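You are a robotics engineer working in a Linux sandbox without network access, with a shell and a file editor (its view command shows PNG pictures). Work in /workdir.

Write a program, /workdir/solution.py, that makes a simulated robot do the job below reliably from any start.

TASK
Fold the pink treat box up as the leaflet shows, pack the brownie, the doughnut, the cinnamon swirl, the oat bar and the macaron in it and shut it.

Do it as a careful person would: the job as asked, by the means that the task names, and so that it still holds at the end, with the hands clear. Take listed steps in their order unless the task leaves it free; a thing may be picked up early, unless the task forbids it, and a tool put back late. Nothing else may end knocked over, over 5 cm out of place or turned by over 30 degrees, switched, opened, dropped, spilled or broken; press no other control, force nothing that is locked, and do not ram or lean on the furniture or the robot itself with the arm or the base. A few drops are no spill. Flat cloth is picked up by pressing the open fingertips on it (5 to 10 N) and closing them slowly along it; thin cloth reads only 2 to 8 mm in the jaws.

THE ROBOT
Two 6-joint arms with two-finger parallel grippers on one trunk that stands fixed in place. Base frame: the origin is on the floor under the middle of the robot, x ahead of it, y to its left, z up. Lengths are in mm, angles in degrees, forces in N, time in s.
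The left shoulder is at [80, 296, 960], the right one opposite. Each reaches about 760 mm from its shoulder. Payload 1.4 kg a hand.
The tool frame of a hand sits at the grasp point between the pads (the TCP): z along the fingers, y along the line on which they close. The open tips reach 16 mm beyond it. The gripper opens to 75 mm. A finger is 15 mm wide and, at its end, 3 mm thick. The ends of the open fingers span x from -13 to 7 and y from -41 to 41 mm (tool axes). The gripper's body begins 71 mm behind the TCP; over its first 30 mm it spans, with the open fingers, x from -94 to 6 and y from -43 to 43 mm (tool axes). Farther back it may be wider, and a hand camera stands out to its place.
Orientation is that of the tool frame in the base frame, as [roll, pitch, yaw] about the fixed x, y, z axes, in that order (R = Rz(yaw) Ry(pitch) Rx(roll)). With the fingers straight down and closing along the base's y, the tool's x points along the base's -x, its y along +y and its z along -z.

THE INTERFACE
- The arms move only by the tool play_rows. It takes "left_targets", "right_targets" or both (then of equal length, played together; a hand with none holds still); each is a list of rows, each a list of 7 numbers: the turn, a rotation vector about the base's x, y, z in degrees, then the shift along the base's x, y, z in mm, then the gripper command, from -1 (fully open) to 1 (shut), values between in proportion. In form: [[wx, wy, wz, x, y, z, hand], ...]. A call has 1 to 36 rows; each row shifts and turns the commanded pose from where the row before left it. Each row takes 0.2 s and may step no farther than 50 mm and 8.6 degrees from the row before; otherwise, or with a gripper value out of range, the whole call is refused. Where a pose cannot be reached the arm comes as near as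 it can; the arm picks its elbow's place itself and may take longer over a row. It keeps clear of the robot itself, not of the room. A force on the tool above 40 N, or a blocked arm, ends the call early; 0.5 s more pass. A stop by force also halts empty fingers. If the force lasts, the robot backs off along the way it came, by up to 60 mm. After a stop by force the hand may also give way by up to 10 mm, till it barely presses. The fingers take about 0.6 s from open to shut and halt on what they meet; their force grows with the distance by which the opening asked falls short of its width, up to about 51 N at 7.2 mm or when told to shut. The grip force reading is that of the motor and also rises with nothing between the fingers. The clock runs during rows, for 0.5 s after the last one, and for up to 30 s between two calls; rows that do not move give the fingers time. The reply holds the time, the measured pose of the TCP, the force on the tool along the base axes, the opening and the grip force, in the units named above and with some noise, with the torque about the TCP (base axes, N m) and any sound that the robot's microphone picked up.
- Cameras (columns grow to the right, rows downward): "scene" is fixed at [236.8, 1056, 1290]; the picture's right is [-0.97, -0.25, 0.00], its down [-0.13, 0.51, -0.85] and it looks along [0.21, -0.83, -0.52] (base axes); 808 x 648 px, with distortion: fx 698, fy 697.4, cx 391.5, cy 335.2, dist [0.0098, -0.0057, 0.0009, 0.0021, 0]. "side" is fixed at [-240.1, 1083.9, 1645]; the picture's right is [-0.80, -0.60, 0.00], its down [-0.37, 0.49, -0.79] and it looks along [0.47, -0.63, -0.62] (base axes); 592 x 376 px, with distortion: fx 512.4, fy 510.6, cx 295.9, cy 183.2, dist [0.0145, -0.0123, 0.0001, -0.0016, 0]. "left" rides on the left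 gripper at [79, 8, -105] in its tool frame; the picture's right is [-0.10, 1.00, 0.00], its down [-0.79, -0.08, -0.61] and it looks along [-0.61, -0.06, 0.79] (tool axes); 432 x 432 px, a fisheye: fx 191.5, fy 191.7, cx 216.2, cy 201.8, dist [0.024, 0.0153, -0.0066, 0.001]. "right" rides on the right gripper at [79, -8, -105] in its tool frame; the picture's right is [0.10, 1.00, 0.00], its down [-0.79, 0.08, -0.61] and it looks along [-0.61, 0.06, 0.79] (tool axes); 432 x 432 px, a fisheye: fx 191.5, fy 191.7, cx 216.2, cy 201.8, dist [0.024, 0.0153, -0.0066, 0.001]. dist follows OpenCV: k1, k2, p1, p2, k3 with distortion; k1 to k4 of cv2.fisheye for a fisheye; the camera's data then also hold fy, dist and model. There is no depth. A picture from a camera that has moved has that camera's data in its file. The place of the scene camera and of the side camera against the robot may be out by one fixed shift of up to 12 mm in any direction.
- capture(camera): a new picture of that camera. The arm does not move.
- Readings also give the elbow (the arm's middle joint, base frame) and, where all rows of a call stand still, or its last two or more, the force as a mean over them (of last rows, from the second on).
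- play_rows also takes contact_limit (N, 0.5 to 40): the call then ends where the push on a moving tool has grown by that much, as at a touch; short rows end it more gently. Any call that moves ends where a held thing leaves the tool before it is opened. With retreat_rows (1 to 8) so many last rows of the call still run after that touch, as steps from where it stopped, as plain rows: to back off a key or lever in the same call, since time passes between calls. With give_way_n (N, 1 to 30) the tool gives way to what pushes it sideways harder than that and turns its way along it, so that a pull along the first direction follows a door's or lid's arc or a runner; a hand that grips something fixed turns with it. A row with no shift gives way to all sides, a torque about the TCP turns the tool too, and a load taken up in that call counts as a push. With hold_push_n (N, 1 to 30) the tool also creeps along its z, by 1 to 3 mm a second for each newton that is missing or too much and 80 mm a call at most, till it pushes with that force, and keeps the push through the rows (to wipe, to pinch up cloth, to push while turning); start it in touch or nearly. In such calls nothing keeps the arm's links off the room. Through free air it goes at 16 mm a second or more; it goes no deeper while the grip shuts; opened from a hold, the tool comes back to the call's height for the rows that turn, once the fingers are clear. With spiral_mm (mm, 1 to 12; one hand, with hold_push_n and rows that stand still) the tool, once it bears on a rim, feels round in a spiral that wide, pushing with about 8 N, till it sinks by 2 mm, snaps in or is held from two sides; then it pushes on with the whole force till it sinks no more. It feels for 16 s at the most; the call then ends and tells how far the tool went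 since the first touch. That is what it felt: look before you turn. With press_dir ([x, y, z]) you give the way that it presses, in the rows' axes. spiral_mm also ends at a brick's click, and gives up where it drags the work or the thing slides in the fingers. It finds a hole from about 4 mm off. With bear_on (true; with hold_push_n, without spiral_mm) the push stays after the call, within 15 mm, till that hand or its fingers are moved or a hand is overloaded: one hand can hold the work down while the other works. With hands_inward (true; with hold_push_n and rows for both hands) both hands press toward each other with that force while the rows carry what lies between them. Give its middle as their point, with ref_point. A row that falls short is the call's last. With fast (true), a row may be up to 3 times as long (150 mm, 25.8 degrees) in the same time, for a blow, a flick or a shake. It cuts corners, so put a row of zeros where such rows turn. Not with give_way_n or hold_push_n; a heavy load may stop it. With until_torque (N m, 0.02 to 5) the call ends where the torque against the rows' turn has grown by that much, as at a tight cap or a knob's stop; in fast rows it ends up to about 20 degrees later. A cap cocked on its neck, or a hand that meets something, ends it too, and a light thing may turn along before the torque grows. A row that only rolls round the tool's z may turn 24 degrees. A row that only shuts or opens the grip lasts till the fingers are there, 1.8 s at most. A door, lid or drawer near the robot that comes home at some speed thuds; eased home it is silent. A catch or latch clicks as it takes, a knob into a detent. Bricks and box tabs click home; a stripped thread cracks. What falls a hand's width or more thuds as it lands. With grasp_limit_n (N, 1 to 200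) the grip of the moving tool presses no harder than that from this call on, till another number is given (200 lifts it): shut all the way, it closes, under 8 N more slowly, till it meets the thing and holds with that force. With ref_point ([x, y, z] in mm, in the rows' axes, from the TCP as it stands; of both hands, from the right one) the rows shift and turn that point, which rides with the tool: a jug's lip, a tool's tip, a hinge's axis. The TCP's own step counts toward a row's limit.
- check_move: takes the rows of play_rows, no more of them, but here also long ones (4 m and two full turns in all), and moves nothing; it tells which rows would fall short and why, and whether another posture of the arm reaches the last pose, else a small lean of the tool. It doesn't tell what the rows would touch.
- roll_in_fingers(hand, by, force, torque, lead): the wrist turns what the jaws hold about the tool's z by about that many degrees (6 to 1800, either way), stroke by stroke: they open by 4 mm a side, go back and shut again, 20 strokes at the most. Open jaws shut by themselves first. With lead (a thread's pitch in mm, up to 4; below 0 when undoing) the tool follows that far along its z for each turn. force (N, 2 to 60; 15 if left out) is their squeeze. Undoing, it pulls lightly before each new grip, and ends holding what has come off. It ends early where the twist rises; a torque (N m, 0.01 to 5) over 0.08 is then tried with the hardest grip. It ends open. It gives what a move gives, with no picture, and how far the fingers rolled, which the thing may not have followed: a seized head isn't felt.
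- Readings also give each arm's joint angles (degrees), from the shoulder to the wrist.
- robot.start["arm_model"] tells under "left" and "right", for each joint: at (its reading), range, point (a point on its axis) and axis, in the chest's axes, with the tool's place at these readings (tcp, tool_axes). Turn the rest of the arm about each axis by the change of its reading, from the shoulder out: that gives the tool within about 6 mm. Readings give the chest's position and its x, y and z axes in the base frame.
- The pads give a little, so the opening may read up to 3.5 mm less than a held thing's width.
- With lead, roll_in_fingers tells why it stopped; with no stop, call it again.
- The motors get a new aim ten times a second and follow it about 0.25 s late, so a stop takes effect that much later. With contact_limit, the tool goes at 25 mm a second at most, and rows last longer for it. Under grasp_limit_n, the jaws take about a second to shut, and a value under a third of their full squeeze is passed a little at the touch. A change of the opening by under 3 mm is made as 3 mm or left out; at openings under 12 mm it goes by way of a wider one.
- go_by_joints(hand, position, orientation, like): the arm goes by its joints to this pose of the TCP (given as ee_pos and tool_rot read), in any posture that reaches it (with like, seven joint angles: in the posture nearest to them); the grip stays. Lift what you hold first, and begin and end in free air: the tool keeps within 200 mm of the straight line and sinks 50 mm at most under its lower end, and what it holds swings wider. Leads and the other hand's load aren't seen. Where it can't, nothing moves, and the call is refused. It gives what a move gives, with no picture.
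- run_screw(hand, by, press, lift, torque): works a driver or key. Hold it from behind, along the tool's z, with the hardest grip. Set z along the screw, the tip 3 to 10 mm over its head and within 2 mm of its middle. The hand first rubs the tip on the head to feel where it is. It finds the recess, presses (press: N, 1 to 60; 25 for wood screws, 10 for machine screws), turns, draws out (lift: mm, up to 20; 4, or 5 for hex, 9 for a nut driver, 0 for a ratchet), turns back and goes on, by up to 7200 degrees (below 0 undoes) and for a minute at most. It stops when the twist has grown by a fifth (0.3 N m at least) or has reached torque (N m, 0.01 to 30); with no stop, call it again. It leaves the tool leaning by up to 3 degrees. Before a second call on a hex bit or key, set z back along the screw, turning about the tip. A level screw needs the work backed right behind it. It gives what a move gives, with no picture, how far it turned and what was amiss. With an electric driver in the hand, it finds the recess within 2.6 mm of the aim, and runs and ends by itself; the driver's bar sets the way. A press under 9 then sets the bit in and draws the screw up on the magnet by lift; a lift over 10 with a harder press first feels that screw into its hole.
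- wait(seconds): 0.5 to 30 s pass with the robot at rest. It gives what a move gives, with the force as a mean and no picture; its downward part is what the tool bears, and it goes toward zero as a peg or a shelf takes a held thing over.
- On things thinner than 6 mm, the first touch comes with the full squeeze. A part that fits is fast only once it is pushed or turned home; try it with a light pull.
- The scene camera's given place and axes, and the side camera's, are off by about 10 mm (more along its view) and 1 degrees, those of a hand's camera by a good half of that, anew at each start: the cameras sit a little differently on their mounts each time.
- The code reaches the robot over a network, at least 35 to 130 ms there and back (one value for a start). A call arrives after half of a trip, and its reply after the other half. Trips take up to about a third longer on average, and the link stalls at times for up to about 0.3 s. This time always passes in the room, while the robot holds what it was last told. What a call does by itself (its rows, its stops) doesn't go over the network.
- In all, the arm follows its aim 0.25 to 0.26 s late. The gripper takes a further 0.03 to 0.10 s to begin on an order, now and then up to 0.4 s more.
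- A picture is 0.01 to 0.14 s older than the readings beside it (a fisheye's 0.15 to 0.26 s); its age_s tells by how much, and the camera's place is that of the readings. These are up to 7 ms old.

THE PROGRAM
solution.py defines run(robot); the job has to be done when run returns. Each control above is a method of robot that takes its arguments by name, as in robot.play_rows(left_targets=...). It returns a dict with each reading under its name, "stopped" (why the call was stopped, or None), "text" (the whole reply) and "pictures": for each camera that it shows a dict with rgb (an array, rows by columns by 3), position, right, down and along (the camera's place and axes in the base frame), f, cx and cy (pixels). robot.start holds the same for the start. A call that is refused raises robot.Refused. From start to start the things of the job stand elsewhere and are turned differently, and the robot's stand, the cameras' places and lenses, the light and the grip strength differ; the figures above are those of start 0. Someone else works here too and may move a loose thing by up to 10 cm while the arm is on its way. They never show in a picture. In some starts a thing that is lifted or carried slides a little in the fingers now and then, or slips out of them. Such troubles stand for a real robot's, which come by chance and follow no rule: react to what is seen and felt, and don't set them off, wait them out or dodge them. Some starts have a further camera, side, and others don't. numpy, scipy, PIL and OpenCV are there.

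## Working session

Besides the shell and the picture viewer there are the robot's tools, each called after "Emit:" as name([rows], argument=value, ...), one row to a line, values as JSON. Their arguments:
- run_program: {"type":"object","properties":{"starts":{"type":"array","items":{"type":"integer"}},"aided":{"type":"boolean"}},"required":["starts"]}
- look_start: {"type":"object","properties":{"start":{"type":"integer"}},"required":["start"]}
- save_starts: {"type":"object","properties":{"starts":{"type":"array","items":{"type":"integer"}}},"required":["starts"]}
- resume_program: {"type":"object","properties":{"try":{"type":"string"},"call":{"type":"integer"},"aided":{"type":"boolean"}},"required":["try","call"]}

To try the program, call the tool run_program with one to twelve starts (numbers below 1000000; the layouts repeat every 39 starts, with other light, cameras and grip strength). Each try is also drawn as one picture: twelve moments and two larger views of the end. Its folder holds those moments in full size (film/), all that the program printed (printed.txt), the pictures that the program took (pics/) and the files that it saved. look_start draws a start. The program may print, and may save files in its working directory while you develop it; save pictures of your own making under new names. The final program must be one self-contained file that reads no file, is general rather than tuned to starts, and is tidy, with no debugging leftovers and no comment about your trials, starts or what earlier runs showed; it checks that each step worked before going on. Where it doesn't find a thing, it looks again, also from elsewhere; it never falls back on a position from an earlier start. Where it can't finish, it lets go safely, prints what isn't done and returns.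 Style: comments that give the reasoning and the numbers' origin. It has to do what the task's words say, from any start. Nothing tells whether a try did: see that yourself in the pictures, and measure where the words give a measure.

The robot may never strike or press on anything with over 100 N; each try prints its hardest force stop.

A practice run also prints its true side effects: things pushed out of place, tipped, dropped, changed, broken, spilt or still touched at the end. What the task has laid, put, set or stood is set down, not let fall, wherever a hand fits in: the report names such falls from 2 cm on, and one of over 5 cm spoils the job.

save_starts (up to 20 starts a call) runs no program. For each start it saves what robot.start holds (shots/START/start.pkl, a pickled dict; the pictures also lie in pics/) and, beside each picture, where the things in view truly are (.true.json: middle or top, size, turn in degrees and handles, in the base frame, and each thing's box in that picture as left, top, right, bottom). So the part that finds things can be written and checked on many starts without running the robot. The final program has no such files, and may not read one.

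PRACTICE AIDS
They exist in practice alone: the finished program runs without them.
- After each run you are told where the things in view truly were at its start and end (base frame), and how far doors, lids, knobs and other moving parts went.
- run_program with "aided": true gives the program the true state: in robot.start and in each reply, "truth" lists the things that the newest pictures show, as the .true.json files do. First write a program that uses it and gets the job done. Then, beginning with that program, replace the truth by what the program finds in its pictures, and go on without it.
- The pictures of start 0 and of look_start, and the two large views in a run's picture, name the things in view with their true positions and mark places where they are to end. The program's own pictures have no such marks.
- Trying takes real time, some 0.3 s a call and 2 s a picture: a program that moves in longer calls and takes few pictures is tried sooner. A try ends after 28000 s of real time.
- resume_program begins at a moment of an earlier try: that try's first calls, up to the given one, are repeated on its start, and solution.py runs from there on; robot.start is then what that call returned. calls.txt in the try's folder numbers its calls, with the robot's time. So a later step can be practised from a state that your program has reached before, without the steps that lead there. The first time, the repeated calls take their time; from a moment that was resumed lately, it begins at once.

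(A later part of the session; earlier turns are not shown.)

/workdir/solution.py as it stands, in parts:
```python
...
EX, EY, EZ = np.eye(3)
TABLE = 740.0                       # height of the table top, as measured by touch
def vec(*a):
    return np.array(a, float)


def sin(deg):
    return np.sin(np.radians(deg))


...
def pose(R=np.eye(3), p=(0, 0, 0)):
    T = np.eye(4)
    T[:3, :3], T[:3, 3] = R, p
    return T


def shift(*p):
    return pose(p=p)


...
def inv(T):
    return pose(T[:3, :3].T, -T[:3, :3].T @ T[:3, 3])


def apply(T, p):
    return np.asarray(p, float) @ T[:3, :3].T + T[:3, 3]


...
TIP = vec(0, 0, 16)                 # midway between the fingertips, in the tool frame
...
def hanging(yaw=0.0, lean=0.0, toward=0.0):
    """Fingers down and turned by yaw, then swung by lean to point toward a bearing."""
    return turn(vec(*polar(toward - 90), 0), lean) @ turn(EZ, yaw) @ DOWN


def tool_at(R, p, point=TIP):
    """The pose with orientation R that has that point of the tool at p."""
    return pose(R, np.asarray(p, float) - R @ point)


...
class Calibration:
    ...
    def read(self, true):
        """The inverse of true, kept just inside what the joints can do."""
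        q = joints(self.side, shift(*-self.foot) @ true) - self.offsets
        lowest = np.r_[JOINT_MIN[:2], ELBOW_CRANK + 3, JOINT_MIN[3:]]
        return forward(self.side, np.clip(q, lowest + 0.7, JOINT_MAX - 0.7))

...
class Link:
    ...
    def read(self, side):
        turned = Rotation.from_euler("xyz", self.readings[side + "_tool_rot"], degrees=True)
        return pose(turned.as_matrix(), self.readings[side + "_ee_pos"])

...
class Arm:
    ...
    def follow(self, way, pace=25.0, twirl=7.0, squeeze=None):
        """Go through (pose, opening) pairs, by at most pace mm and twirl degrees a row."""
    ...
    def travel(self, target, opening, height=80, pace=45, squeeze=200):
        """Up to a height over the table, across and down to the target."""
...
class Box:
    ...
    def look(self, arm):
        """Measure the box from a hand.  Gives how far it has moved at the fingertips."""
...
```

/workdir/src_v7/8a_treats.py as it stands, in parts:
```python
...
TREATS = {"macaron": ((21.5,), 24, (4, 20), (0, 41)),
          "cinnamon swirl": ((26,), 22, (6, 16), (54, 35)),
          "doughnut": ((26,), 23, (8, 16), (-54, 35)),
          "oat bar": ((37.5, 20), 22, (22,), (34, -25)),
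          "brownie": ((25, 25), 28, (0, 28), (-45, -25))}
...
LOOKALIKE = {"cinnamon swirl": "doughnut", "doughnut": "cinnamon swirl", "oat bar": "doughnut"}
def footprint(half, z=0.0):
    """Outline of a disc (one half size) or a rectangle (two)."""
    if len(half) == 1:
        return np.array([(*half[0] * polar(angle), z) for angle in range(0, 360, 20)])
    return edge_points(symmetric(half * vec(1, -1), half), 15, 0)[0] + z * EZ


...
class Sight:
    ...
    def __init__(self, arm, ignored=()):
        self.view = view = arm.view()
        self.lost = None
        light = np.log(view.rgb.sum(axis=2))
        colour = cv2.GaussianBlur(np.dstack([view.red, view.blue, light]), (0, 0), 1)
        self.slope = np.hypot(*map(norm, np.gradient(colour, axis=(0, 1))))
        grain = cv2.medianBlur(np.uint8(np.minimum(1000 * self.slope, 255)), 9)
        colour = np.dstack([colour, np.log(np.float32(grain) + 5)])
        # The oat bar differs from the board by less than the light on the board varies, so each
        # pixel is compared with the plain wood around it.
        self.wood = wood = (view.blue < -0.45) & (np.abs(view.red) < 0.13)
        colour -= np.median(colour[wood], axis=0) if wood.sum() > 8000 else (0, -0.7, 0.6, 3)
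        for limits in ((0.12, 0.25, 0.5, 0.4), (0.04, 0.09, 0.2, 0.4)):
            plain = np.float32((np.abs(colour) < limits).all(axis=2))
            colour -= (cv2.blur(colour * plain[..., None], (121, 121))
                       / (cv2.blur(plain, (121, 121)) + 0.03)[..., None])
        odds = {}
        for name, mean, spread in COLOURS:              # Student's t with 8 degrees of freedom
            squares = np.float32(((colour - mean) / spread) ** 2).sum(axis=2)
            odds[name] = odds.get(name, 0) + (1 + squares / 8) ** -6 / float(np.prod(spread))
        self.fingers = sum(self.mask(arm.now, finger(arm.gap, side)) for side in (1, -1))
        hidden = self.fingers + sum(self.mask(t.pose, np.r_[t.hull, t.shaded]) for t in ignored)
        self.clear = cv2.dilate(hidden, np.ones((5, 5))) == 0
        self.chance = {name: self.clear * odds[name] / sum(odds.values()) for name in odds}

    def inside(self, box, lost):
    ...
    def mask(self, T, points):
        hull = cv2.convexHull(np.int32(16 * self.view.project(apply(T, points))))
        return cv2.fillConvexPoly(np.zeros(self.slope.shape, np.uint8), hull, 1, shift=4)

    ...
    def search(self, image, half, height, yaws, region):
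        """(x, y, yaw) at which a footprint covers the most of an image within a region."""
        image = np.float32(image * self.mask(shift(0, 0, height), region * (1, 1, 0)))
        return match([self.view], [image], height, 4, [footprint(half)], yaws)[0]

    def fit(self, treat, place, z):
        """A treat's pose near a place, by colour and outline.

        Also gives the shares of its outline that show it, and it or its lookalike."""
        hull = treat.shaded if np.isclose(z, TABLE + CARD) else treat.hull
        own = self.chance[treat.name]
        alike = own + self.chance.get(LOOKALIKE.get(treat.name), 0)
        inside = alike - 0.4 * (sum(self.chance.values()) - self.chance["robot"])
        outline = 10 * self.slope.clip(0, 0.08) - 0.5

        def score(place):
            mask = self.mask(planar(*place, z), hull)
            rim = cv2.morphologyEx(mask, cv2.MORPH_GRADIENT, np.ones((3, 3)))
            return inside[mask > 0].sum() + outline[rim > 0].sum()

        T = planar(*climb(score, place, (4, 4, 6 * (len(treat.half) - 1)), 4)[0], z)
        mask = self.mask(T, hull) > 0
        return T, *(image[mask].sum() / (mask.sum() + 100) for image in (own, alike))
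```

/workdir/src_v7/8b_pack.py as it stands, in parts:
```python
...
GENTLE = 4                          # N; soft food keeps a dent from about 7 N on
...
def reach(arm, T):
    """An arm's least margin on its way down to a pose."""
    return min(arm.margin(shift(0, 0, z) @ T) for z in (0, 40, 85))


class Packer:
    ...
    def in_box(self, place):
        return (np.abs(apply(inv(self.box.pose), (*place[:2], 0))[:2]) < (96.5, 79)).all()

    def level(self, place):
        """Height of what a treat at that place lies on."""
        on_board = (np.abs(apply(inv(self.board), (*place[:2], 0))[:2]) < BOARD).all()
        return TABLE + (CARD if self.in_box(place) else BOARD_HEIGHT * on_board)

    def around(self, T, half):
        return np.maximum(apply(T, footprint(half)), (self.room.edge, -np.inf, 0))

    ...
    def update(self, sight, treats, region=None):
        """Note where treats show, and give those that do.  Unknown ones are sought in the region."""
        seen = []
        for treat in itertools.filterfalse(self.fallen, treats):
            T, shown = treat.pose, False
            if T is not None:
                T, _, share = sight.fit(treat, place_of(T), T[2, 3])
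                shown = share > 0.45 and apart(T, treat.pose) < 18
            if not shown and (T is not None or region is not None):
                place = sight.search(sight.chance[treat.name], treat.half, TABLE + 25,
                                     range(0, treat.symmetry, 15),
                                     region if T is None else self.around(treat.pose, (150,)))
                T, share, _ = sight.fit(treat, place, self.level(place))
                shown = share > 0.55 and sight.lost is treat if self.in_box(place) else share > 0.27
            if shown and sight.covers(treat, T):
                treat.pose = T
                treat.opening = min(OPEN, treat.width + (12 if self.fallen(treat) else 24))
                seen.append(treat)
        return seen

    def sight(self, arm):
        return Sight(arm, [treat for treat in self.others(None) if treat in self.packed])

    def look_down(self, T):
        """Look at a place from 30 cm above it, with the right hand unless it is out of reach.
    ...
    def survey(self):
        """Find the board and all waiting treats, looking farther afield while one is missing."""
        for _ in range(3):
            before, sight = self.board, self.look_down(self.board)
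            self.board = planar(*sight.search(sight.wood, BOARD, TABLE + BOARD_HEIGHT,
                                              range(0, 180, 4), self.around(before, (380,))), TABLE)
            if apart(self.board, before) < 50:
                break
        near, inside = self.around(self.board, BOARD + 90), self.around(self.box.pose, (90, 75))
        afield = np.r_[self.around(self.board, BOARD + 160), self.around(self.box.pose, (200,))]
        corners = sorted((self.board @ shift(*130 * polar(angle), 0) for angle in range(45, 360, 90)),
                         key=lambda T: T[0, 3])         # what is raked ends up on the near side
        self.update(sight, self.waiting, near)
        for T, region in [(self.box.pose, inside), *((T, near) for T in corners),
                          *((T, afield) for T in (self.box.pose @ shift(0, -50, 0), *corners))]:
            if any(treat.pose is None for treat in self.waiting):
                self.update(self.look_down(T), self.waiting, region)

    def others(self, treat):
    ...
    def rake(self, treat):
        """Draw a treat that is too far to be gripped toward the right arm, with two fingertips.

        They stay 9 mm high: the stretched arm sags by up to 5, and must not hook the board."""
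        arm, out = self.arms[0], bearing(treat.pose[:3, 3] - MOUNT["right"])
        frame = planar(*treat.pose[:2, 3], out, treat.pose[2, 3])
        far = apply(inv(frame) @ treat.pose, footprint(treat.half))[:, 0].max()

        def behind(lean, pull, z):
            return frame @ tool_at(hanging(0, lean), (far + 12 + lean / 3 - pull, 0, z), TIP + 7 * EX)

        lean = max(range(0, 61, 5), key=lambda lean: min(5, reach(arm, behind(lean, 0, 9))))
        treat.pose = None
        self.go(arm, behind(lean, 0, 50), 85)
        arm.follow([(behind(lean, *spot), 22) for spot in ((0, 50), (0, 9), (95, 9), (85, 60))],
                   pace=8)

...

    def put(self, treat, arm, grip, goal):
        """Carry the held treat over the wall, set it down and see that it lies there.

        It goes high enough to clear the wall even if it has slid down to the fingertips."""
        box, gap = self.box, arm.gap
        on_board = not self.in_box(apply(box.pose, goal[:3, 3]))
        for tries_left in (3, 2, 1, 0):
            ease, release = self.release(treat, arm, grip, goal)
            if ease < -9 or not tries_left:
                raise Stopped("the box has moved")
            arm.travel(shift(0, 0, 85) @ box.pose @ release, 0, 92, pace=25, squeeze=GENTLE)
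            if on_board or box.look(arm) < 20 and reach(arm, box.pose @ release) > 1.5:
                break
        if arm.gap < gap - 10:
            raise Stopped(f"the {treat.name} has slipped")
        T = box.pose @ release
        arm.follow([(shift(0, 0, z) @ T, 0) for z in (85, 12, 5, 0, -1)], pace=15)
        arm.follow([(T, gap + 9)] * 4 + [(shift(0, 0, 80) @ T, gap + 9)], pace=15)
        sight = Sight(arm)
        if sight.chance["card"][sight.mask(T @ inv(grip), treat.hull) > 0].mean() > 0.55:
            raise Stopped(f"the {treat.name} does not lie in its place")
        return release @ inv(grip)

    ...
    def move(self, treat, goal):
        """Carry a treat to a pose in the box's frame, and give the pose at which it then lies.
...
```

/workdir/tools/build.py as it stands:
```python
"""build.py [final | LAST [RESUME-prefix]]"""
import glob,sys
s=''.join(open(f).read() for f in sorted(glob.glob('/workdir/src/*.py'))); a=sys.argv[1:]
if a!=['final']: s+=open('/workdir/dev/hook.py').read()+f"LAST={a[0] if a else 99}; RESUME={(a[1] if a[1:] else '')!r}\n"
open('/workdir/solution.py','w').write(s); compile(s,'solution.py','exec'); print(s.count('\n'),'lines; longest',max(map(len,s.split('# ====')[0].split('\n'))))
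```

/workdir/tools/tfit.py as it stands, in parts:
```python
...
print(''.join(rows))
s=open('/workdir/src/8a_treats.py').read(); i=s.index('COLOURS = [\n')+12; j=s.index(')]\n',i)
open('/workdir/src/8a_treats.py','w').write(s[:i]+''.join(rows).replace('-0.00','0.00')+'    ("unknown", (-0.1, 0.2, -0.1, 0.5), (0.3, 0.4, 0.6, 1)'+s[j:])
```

View /workdir/out/a.png

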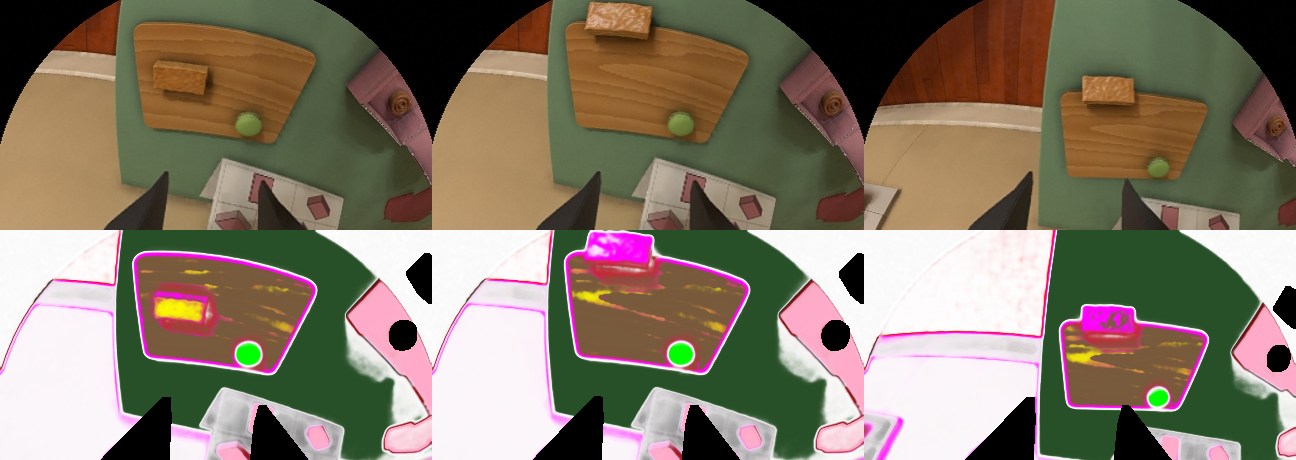

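```bash
cd /workdir && python3 - <<'EOF'
def sub(p,*pairs):
    s=open(p).read()
    for old,new in pairs:
        assert s.count(old)==1,old
        s=s.replace(old,new)
    open(p,'w').write(s)
sub('src/8a_treats.py',
('''        hidden = self.fingers + sum(self.mask(t.pose, np.r_[t.hull, t.shaded]) for t in ignored)
        self.clear = cv2.dilate(hidden, np.ones((5, 5))) == 0
        self.chance = {name: self.clear * odds[name] / sum(odds.values()) for name in odds}
''','''        self.clear = self.beside(ignored)
        self.chance = {name: self.clear * odds[name] / sum(odds.values()) for name in odds}

    def beside(self, treats):
        """The pixels that show neither the fingers nor one of these treats."""
        hidden = self.fingers + sum(self.mask(t.pose, np.r_[t.hull, t.shaded]) for t in treats)
        return cv2.dilate(hidden, np.ones((5, 5))) == 0

    def alike(self, treat):
        return self.chance[treat.name] + self.chance.get(LOOKALIKE.get(treat.name), 0)
'''),
('''        own = self.chance[treat.name]
        alike = own + self.chance.get(LOOKALIKE.get(treat.name), 0)
''','''        own, alike = self.chance[treat.name], self.alike(treat)
'''))
sub('src/8b_pack.py',
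('''                place = sight.search(sight.chance[treat.name], treat.half, TABLE + 25,
                                     range(0, treat.symmetry, 15),
                                     region if T is None else self.around(treat.pose, (150,)))
                T, share, _ = sight.fit(treat, place, self.level(place))
                shown = share > 0.55 and sight.lost is treat if self.in_box(place) else share > 0.27
''','''                # Where all the others are known, a further lookalike can only be this treat.
                others = self.others(treat)
                last = T is None and len(others) == len(TREATS) - 1
                image = sight.alike(treat) * sight.beside(others) if last else sight.chance[treat.name]
                place = sight.search(image, treat.half, TABLE + 25, range(0, treat.symmetry, 15),
                                     region if T is None else self.around(treat.pose, (150,)))
                T, share, alike = sight.fit(treat, place, self.level(place))
                shown = (share > 0.55 and sight.lost is treat if self.in_box(place)
                         else share > 0.27 or last and alike > 0.5)
'''),
('''        """Find the board and all waiting treats, looking farther afield while one is missing."""
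''','''        """Find the board and the missing treats, looking farther afield while there are any.

        The others keep their poses, which may come from a closer look."""
        def missing():
            return [treat for treat in self.waiting if treat.pose is None]

'''),
('''        self.update(sight, self.waiting, near)
''','''        self.update(sight, missing(), near)
'''),
('''            if any(treat.pose is None for treat in self.waiting):
                self.update(self.look_down(T), self.waiting, region)
''','''            if missing():
                self.update(self.look_down(T), missing(), region)
'''),
('''        They stay 9 mm high: the stretched arm sags by up to 5, and must not hook the board."""
''','''        They stay 9 mm high: the stretched arm sags by up to 5, and must not hook the board.  A bar
        that lies across is drawn by its nearer end: lengthwise it is gripped 80 mm farther out."""
'''),
('''        far = apply(inv(frame) @ treat.pose, footprint(treat.half))[:, 0].max()

        def behind(lean, pull, z):
            return frame @ tool_at(hanging(0, lean), (far + 12 + lean / 3 - pull, 0, z), TIP + 7 * EX)
''','''        lying = inv(frame) @ treat.pose
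        far = apply(lying, footprint(treat.half))[:, 0].max()
        across = treat.symmetry == 180 and abs(lying[1, 0]) > sin(50)
        side, gap = (-np.copysign(24, lying[0, 0]) * lying[1, 0], 0) if across else (0, 22)

        def behind(lean, pull, z):
            return frame @ tool_at(hanging(0, lean), (far + 12 + lean / 3 - pull, side, z),
                                   TIP + 7 * EX)
'''),
('''        arm.follow([(behind(lean, *spot), 22) for''','''        arm.follow([(behind(lean, *spot), gap) for'''))
EOF
python3 tools/build.py 99 120 && echo "TMAX=1500" >> solution.py; ls -d runs/11[1-3]_*; grep -h "PRINT\|pick+\|put+1[5-9]\|DONE" runs/11[1-3]_*/log.txt | grep -v "look\|  t " | cut -c1-100 | grep -A3 "slipped into" | head -24
```

```text
2232 lines; longest 103
runs/111_start63
runs/112_start63
runs/113_start63
```

Emit:
resume_program(try="120_start211", call=694, aided=true)

```text
start 211: the program ran to its end; ended at 1313 s after 96 calls; force stops 0; side effects: none; picture: runs/121_start211/film.png
truly, at the start (base frame, mm): pink treat box middle [436.0, 225.0, 741.0], turned 3.0 degrees; brownie middle [577.0, -244.0, 766.0], turned 16.0 degrees; pink treat box inside top [436.0, 226.0, 743.0], turned 3.0 degrees; doughnut middle [559.0, -161.0, 763.0], turned 12.0 degrees; cinnamon swirl middle [541.0, -78.0, 763.0], turned 52.0 degrees; oat bar middle [673.0, -199.0, 763.0], turned 99.0 degrees; macaron middle [647.0, -82.0, 764.0], turned 12.0 degrees; pink treat box left front ear middle [319.0, 113.0, 741.0], turned to -0.0 degrees (shut 90.0, open 0.0); pink treat box left side middle [313.0, 218.0, 741.0], turned to -0.0 degrees (shut 90.0, open 0.0); pink treat box front wall middle [442.0, 119.0, 741.0],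 turned to -0.0 degrees (shut 90.0, open 0.0); pink treat box wall top middle [443.0, 89.0, 741.0], turned to -0.0 degrees (shut 90.0, open 0.0); pink treat box inner wall middle [445.0, 60.0, 741.0], turned to -0.0 degrees (shut 90.0, open 0.0); pink treat box left back ear middle [308.0, 323.0, 741.0], turned to 0.0 degrees (shut 90.0, open 0.0); pink treat box back wall middle [431.0, 330.0, 741.0], turned to -0.0 degrees (shut 90.0, open 0.0); pink treat box right front ear middle [565.0, 126.0, 741.0], turned to -0.0 degrees (shut 90.0, open 0.0); pink treat box right side middle [559.0, 231.0, 741.0], turned to 0.0 degrees (shut 90.0, open 0.0)
truly, at the end (base frame, mm): pink treat box middle [411.0, 90.0, 741.0], turned -2.0 degrees; brownie middle [366.0, 75.0, 757.0], turned 88.0 degrees; pink treat box inside top [411.0, 92.0, 743.0], turned -2.0 degrees; doughnut middle [365.0, 135.0, 754.0], turned -49.0 degrees; cinnamon swirl middle [461.0, 120.0, 754.0], turned 109.0 degrees; oat bar middle [453.0, 70.0, 754.0], turned -3.0 degrees; macaron middle [412.0, 138.0, 755.0], turned 21.0 degrees; pink treat box left back ear middle [347.0, 169.0, 768.0], turned to 89.5 degrees (shut 90.0, open 0.0); pink treat box back wall middle [414.0, 170.0, 768.0], turned to 87.7 degrees (shut 90.0, open 0.0); pink treat box right back ear middle [482.0, 163.0, 768.0], turned to 89.5 degrees (shut 90.0, open 0.0); pink treat box lid middle [411.0, 97.0, 793.0], turned to 93.1 degrees (shut 90.0, open 0.0); pink treat box left lid wing middle [321.0, 98.0, 773.0], turned to 94.7 degrees (shut 90.0, open 0.0); pink treat box left side middle [314.0, 94.0, 768.0], turned to 89.4 degrees (shut 90.0, open 0.0); pink treat box right lid wing middle [500.0, 91.0, 773.0],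 turned to 98.8 degrees (shut 90.0, open 0.0); pink treat box right side middle [508.0, 86.0, 768.0], turned to 89.6 degrees (shut 90.0, open 0.0); serving board middle [613.0, -151.0, 746.0], turned 12.0 degrees
truly, parts that move: pink treat box left front ear turns from 90 (shut) to 0 (open) degrees: -0 at the start, -0 to 90 on the way, 89.6 at the end; pink treat box left side turns from 90 (shut) to 0 (open) degrees: -0 at the start, -0 to 89.4 on the way, 89.4 at the end; pink treat box front wall turns from 90 (shut) to 0 (open) degrees: -0 at the start, -0 to 90.6 on the way, 89.5 at the end; pink treat box wall top turns from 90 (shut) to 0 (open) degrees: -0 at the start, -0 to 90.9 on the way, 87.8 at the end; pink treat box inner wall turns from 90 (shut) to 0 (open) degrees: -0 at the start, -0 to 126.2 on the way, 91.4 at the end; pink treat box left back ear turns from 90 (shut) to 0 (open) degrees: 0 at the start, 0 to 90 on the way, 89.5 at the end; pink treat box back wall turns from 90 (shut) to 0 (open) degrees: -0 at the start, -0.1 to 90.5 on the way, 87.7 at the end; pink treat box right front ear turns from 90 (shut) to 0 (open) degrees: -0 at the start, -0 to 90 on the way, 89.6 at the end
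```

```bash
cd /workdir && tools/lg 121 18 'treats|board|rake|DONE|PRINT' | cut -c1-120; tools/lg 121 19 'treats|board|rake|DONE|PRINT' | cut -c1-120; for r in 111 112 113; do echo $r; cat runs/${r}_*/printed.txt | cut -c1-110| head -5; grep -h "pick+\| DONE " runs/${r}_*/log.txt | awk '/DONE/{print $1,"DONE",$3,$4,$5} /pick\+3/{print $1,"grip at",$5}' | head -8 | tr '\n' ';'; echo; done
```

```text
## 121_start211
1128 m r rake+19 p243,-332,75 e0,-0,-2 F-0,-0,-1 g0.0/42 | 409,106,-1
1132 treats c700 o-4,2,0/-1(+0.56)
1132 board 608,-148,12 613,-151,12
1140 treats c705 m-6,4,0(+0.55) o-12,-8,0/0(+0.56)
1142 treats c708 o-12,-9,0/0(+0.57)
1167 DONE pack treat 4 of 5 RS=90 LS=89 RBE=88 LBE=87 RFE=90 LFE=90 FW=90 WT=88 IW=91 BW=27 RW=99 LW=95 FL=44 401,105,-1
## 121_start211
1179 m r rake+19 p213,-190,74 e-1,-0,-3 F0,-0,-2 g22.0/0 | 409,106,-1
1184 treats c729 m-3,2,0(+0.74)
1184 board 608,-148,12 613,-151,12
1190 treats c734 m-6,1,0(+0.80)
1193 treats c737 m-8,0,0(+0.78)
1217 DONE pack treat 5 of 5 RS=90 LS=89 RBE=88 LBE=87 RFE=90 LFE=90 FW=90 WT=88 IW=91 BW=27 RW=99 LW=95 FL=44 399,106,-1
111
pack treat 3 of 5: TEST drop
FAIL Traceback (most recent call last):
  File "solution.py", line 2169, in run
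    if not job.attempt(*step): raise Failed(step[0])
           ~~~~~~~~~~~^^^^^^^
1159 grip at p-56,-140,17;
112
pack treat 3 of 5: TEST drop
pack treat 3 of 5: the doughnut is not between the fingers
pack treat 4 of 5: TEST drop
pack treat 5 of 5: TEST drop
1159 grip at p-56,-141,18;1220 grip at p-43,33,8;1298 grip at p-75,30,9;1313 DONE pack treat 3;1328 grip at p-128,-247,17;1378 grip at p37,-31,10;1395 DONE pack treat 4;1418 grip at p-143,-149,18;
113
1224 grip at p-51,39,9;1239 DONE pack treat 3;1256 grip at p-132,-244,17;1273 DONE pack treat 4;1290 grip at p-145,-143,18;1307 DONE pack treat 5;1404 DONE shut the lid;
```

```bash
cd /workdir && python3 - <<'EOF'
def sub(p,*pairs):
    s=open(p).read()
    for old,new in pairs:
        assert s.count(old)==1,old
        s=s.replace(old,new)
    open(p,'w').write(s)
sub('src/8b_pack.py',
('''    def put(self, treat, arm, grip, goal):
        """Carry the held treat over the wall, set it down and see that it lies there.

        It goes high enough to clear the wall even if it has slid down to the fingertips."""
''','''    def way_in(self, treat, arm, T):
        """Where on the hand's way to T in the box the held treat is 15 mm past the walls."""
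        here, there = (apply(inv(self.box.pose), hand[:3, 3])[:2] for hand in (arm.now, T))
        room = vec(95, 72.5) - max(treat.half) - 15
        inside = here.clip(np.minimum(-room, there), np.maximum(room, there))
        entry = shift(*self.box.pose[:3, :2] @ (inside - there)) @ T
        return entry if reach(arm, entry) > 2 else T

    def put(self, treat, arm, grip, goal):
        """Carry the held treat over the wall, set it down and see that it lies there.

        It clears the wall even if it has slid down to the fingertips.  Then it goes on only 14 mm
        over the tallest treat, so that it cannot fall far."""
'''),
('''            arm.travel(shift(0, 0, 85) @ box.pose @ release, 0, 92, pace=25, squeeze=GENTLE)
''','''            T = box.pose @ release
            entry = T if on_board else self.way_in(treat, arm, T)
            arm.travel(shift(0, 0, 42) @ entry, 0, 92, pace=25, squeeze=GENTLE)
            arm.move(shift(0, 0, 42) @ T, pace=20)
'''),
('''for z in (85, 12, 5, 0, -1)], pace=15)''','''for z in (42, 12, 5, 0, -1)], pace=15)'''))
EOF
python3 tools/build.py 20 120 && echo "TMAX=1500" >> solution.py; grep -h "look . put" runs/12[01]_*/log.txt | cut -c1-80
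```

```text
2244 lines; longest 103
1017   look r put+11 #52 d6 n46 a0.98 z-0.5 err -12.0,-3.0,-0.8
1064   look r put+11 #53 d4 n238 a0.98 z0.7 err -7.9,-0.7,0.3
1107   look r put+11 #54 d2 n135 a0.98 z-0.5 err -9.3,-0.6,-0.1
1161   look r put+11 #0 d2 n133 a0.99 z0.2 err -7.6,-1.3,0.1
1210   look r put+11 #1 d3 n160 a0.98 z0.7 err -9.9,0.5,0.3
```

Emit:
resume_program(try="120_start211", call=593, aided=true)

```text
start 211: the program ran to its end; ended at 1225 s after 160 calls; force stops 0; side effects: none; picture: runs/122_start211/film.png
truly, at the start (base frame, mm): pink treat box middle [436.0, 225.0, 741.0], turned 3.0 degrees; brownie middle [577.0, -244.0, 766.0], turned 16.0 degrees; pink treat box inside top [436.0, 226.0, 743.0], turned 3.0 degrees; doughnut middle [559.0, -161.0, 763.0], turned 12.0 degrees; cinnamon swirl middle [541.0, -78.0, 763.0], turned 52.0 degrees; oat bar middle [673.0, -199.0, 763.0], turned 99.0 degrees; macaron middle [647.0, -82.0, 764.0], turned 12.0 degrees; pink treat box left front ear middle [319.0, 113.0, 741.0], turned to -0.0 degrees (shut 90.0, open 0.0); pink treat box left side middle [313.0, 218.0, 741.0], turned to -0.0 degrees (shut 90.0, open 0.0); pink treat box front wall middle [442.0, 119.0, 741.0], turned to -0.0 degrees (shut 90.0, open 0.0); pink treat box wall top middle [443.0, 89.0, 741.0], turned to -0.0 degrees (shut 90.0, open 0.0); pink treat box inner wall middle [445.0, 60.0, 741.0], turned to -0.0 degrees (shut 90.0, open 0.0); pink treat box left back ear middle [308.0, 323.0, 741.0], turned to 0.0 degrees (shut 90.0, open 0.0); pink treat box back wall middle [431.0, 330.0, 741.0], turned to -0.0 degrees (shut 90.0, open 0.0); pink treat box right front ear middle [565.0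, 126.0, 741.0], turned to -0.0 degrees (shut 90.0, open 0.0); pink treat box right side middle [559.0, 231.0, 741.0], turned to 0.0 degrees (shut 90.0, open 0.0)
truly, at the end (base frame, mm): pink treat box middle [408.0, 107.0, 741.0], turned 0.0 degrees; brownie middle [365.0, 88.0, 757.0], turned 89.0 degrees; pink treat box inside top [408.0, 108.0, 743.0], turned 0.0 degrees; doughnut middle [361.0, 148.0, 754.0], turned -48.0 degrees; cinnamon swirl middle [458.0, 138.0, 754.0], turned 111.0 degrees; oat bar middle [454.0, 86.0, 754.0], turned -1.0 degrees; macaron middle [410.0, 153.0, 755.0], turned 22.0 degrees; pink treat box left back ear middle [341.0, 184.0, 768.0], turned to 86.9 degrees (shut 90.0, open 0.0); pink treat box back wall middle [409.0, 209.0, 754.0], turned to 27.1 degrees (shut 90.0, open 0.0); pink treat box right back ear middle [476.0, 183.0, 768.0], turned to 88.0 degrees (shut 90.0, open 0.0); pink treat box left side middle [312.0, 107.0, 768.0], turned to 89.2 degrees (shut 90.0, open 0.0); pink treat box wall top middle [408.0, 31.0, 795.0], turned to 88.0 degrees (shut 90.0, open 0.0); pink treat box right side middle [505.0, 106.0, 768.0], turned to 89.6 degrees (shut 90.0, open 0.0); pink treat box inner wall middle [408.0, 34.0, 769.0], turned to 91.3 degrees (shut 90.0, open 0.0); pink treat box front wall middle [408.0, 27.0, 768.0], turned to 89.5 degrees (shut 90.0, open 0.0); pink treat box left front ear middle [340.0, 31.0, 768.0], turned to 89.6 degrees (shut 90.0, open 0.0)
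truly, parts that move: pink treat box left front ear turns from 90 (shut) to 0 (open) degrees: -0 at the start, -0 to 90 on the way, 89.6 at the end; pink treat box left side turns from 90 (shut) to 0 (open) degrees: -0 at the start, -0 to 89.3 on the way, 89.2 at the end; pink treat box front wall turns from 90 (shut) to 0 (open) degrees: -0 at the start, -0 to 90.6 on the way, 89.5 at the end; pink treat box wall top turns from 90 (shut) to 0 (open) degrees: -0 at the start, -0 to 90.9 on the way, 88 at the end; pink treat box inner wall turns from 90 (shut) to 0 (open) degrees: -0 at the start, -0 to 126.2 on the way, 91.3 at the end; pink treat box left back ear turns from 90 (shut) to 0 (open) degrees: 0 at the start, 0 to 88 on the way, 86.9 at the end; pink treat box back wall turns from 90 (shut) to 0 (open) degrees: -0 at the start, -0.1 to 67.3 on the way, 27.1 at the end; pink treat box right front ear turns from 90 (shut) to 0 (open) degrees: -0 at the start, -0 to 90 on the way, 89.6 at the end
```

```bash
cd /workdir && ls && ls src tools && wc -l src/*.py && python3 tools/build.py final && wc solution.py && awk 'length>110' solution.py | wc -l
```

```text
dev
log.txt
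out
pics
runs
shots
solution.py
solution_v6_final.py
solution_v7_final.py
src
src_v1
src_v2
src_v3
src_v4
src_v5
src_v6
src_v7
start0
tools
src:
1_geom.py
2_blank.py
3_calib.py
4_arm.py
5_box.py
6_fold.py
7_walls.py
8a_treats.py
8b_pack.py
8c_shut.py
9_job.py

tools:
build.py
chk.py
ed.py
fitbody.py
fitguard.py
kq.py
last.sh
layouts.py
lg
lg.sh
lib.py
mont.py
names.py
pics.py
show.py
sights.py
strokes.py
sv.py
table.py
tang.py
tcal.py
teval.py
tfit.py
tlabel.py
top.py
tplan.py
tput.py
ts.py
ttrack.py
tv.py
   207 src/1_geom.py
   278 src/2_blank.py
    84 src/3_calib.py
   188 src/4_arm.py
   127 src/5_box.py
   220 src/6_fold.py
   147 src/7_walls.py
   156 src/8a_treats.py
   341 src/8b_pack.py
   101 src/8c_shut.py
   275 src/9_job.py
  2124 total
2124 lines; longest 103
  2124  13206 103992 solution.py
0
```

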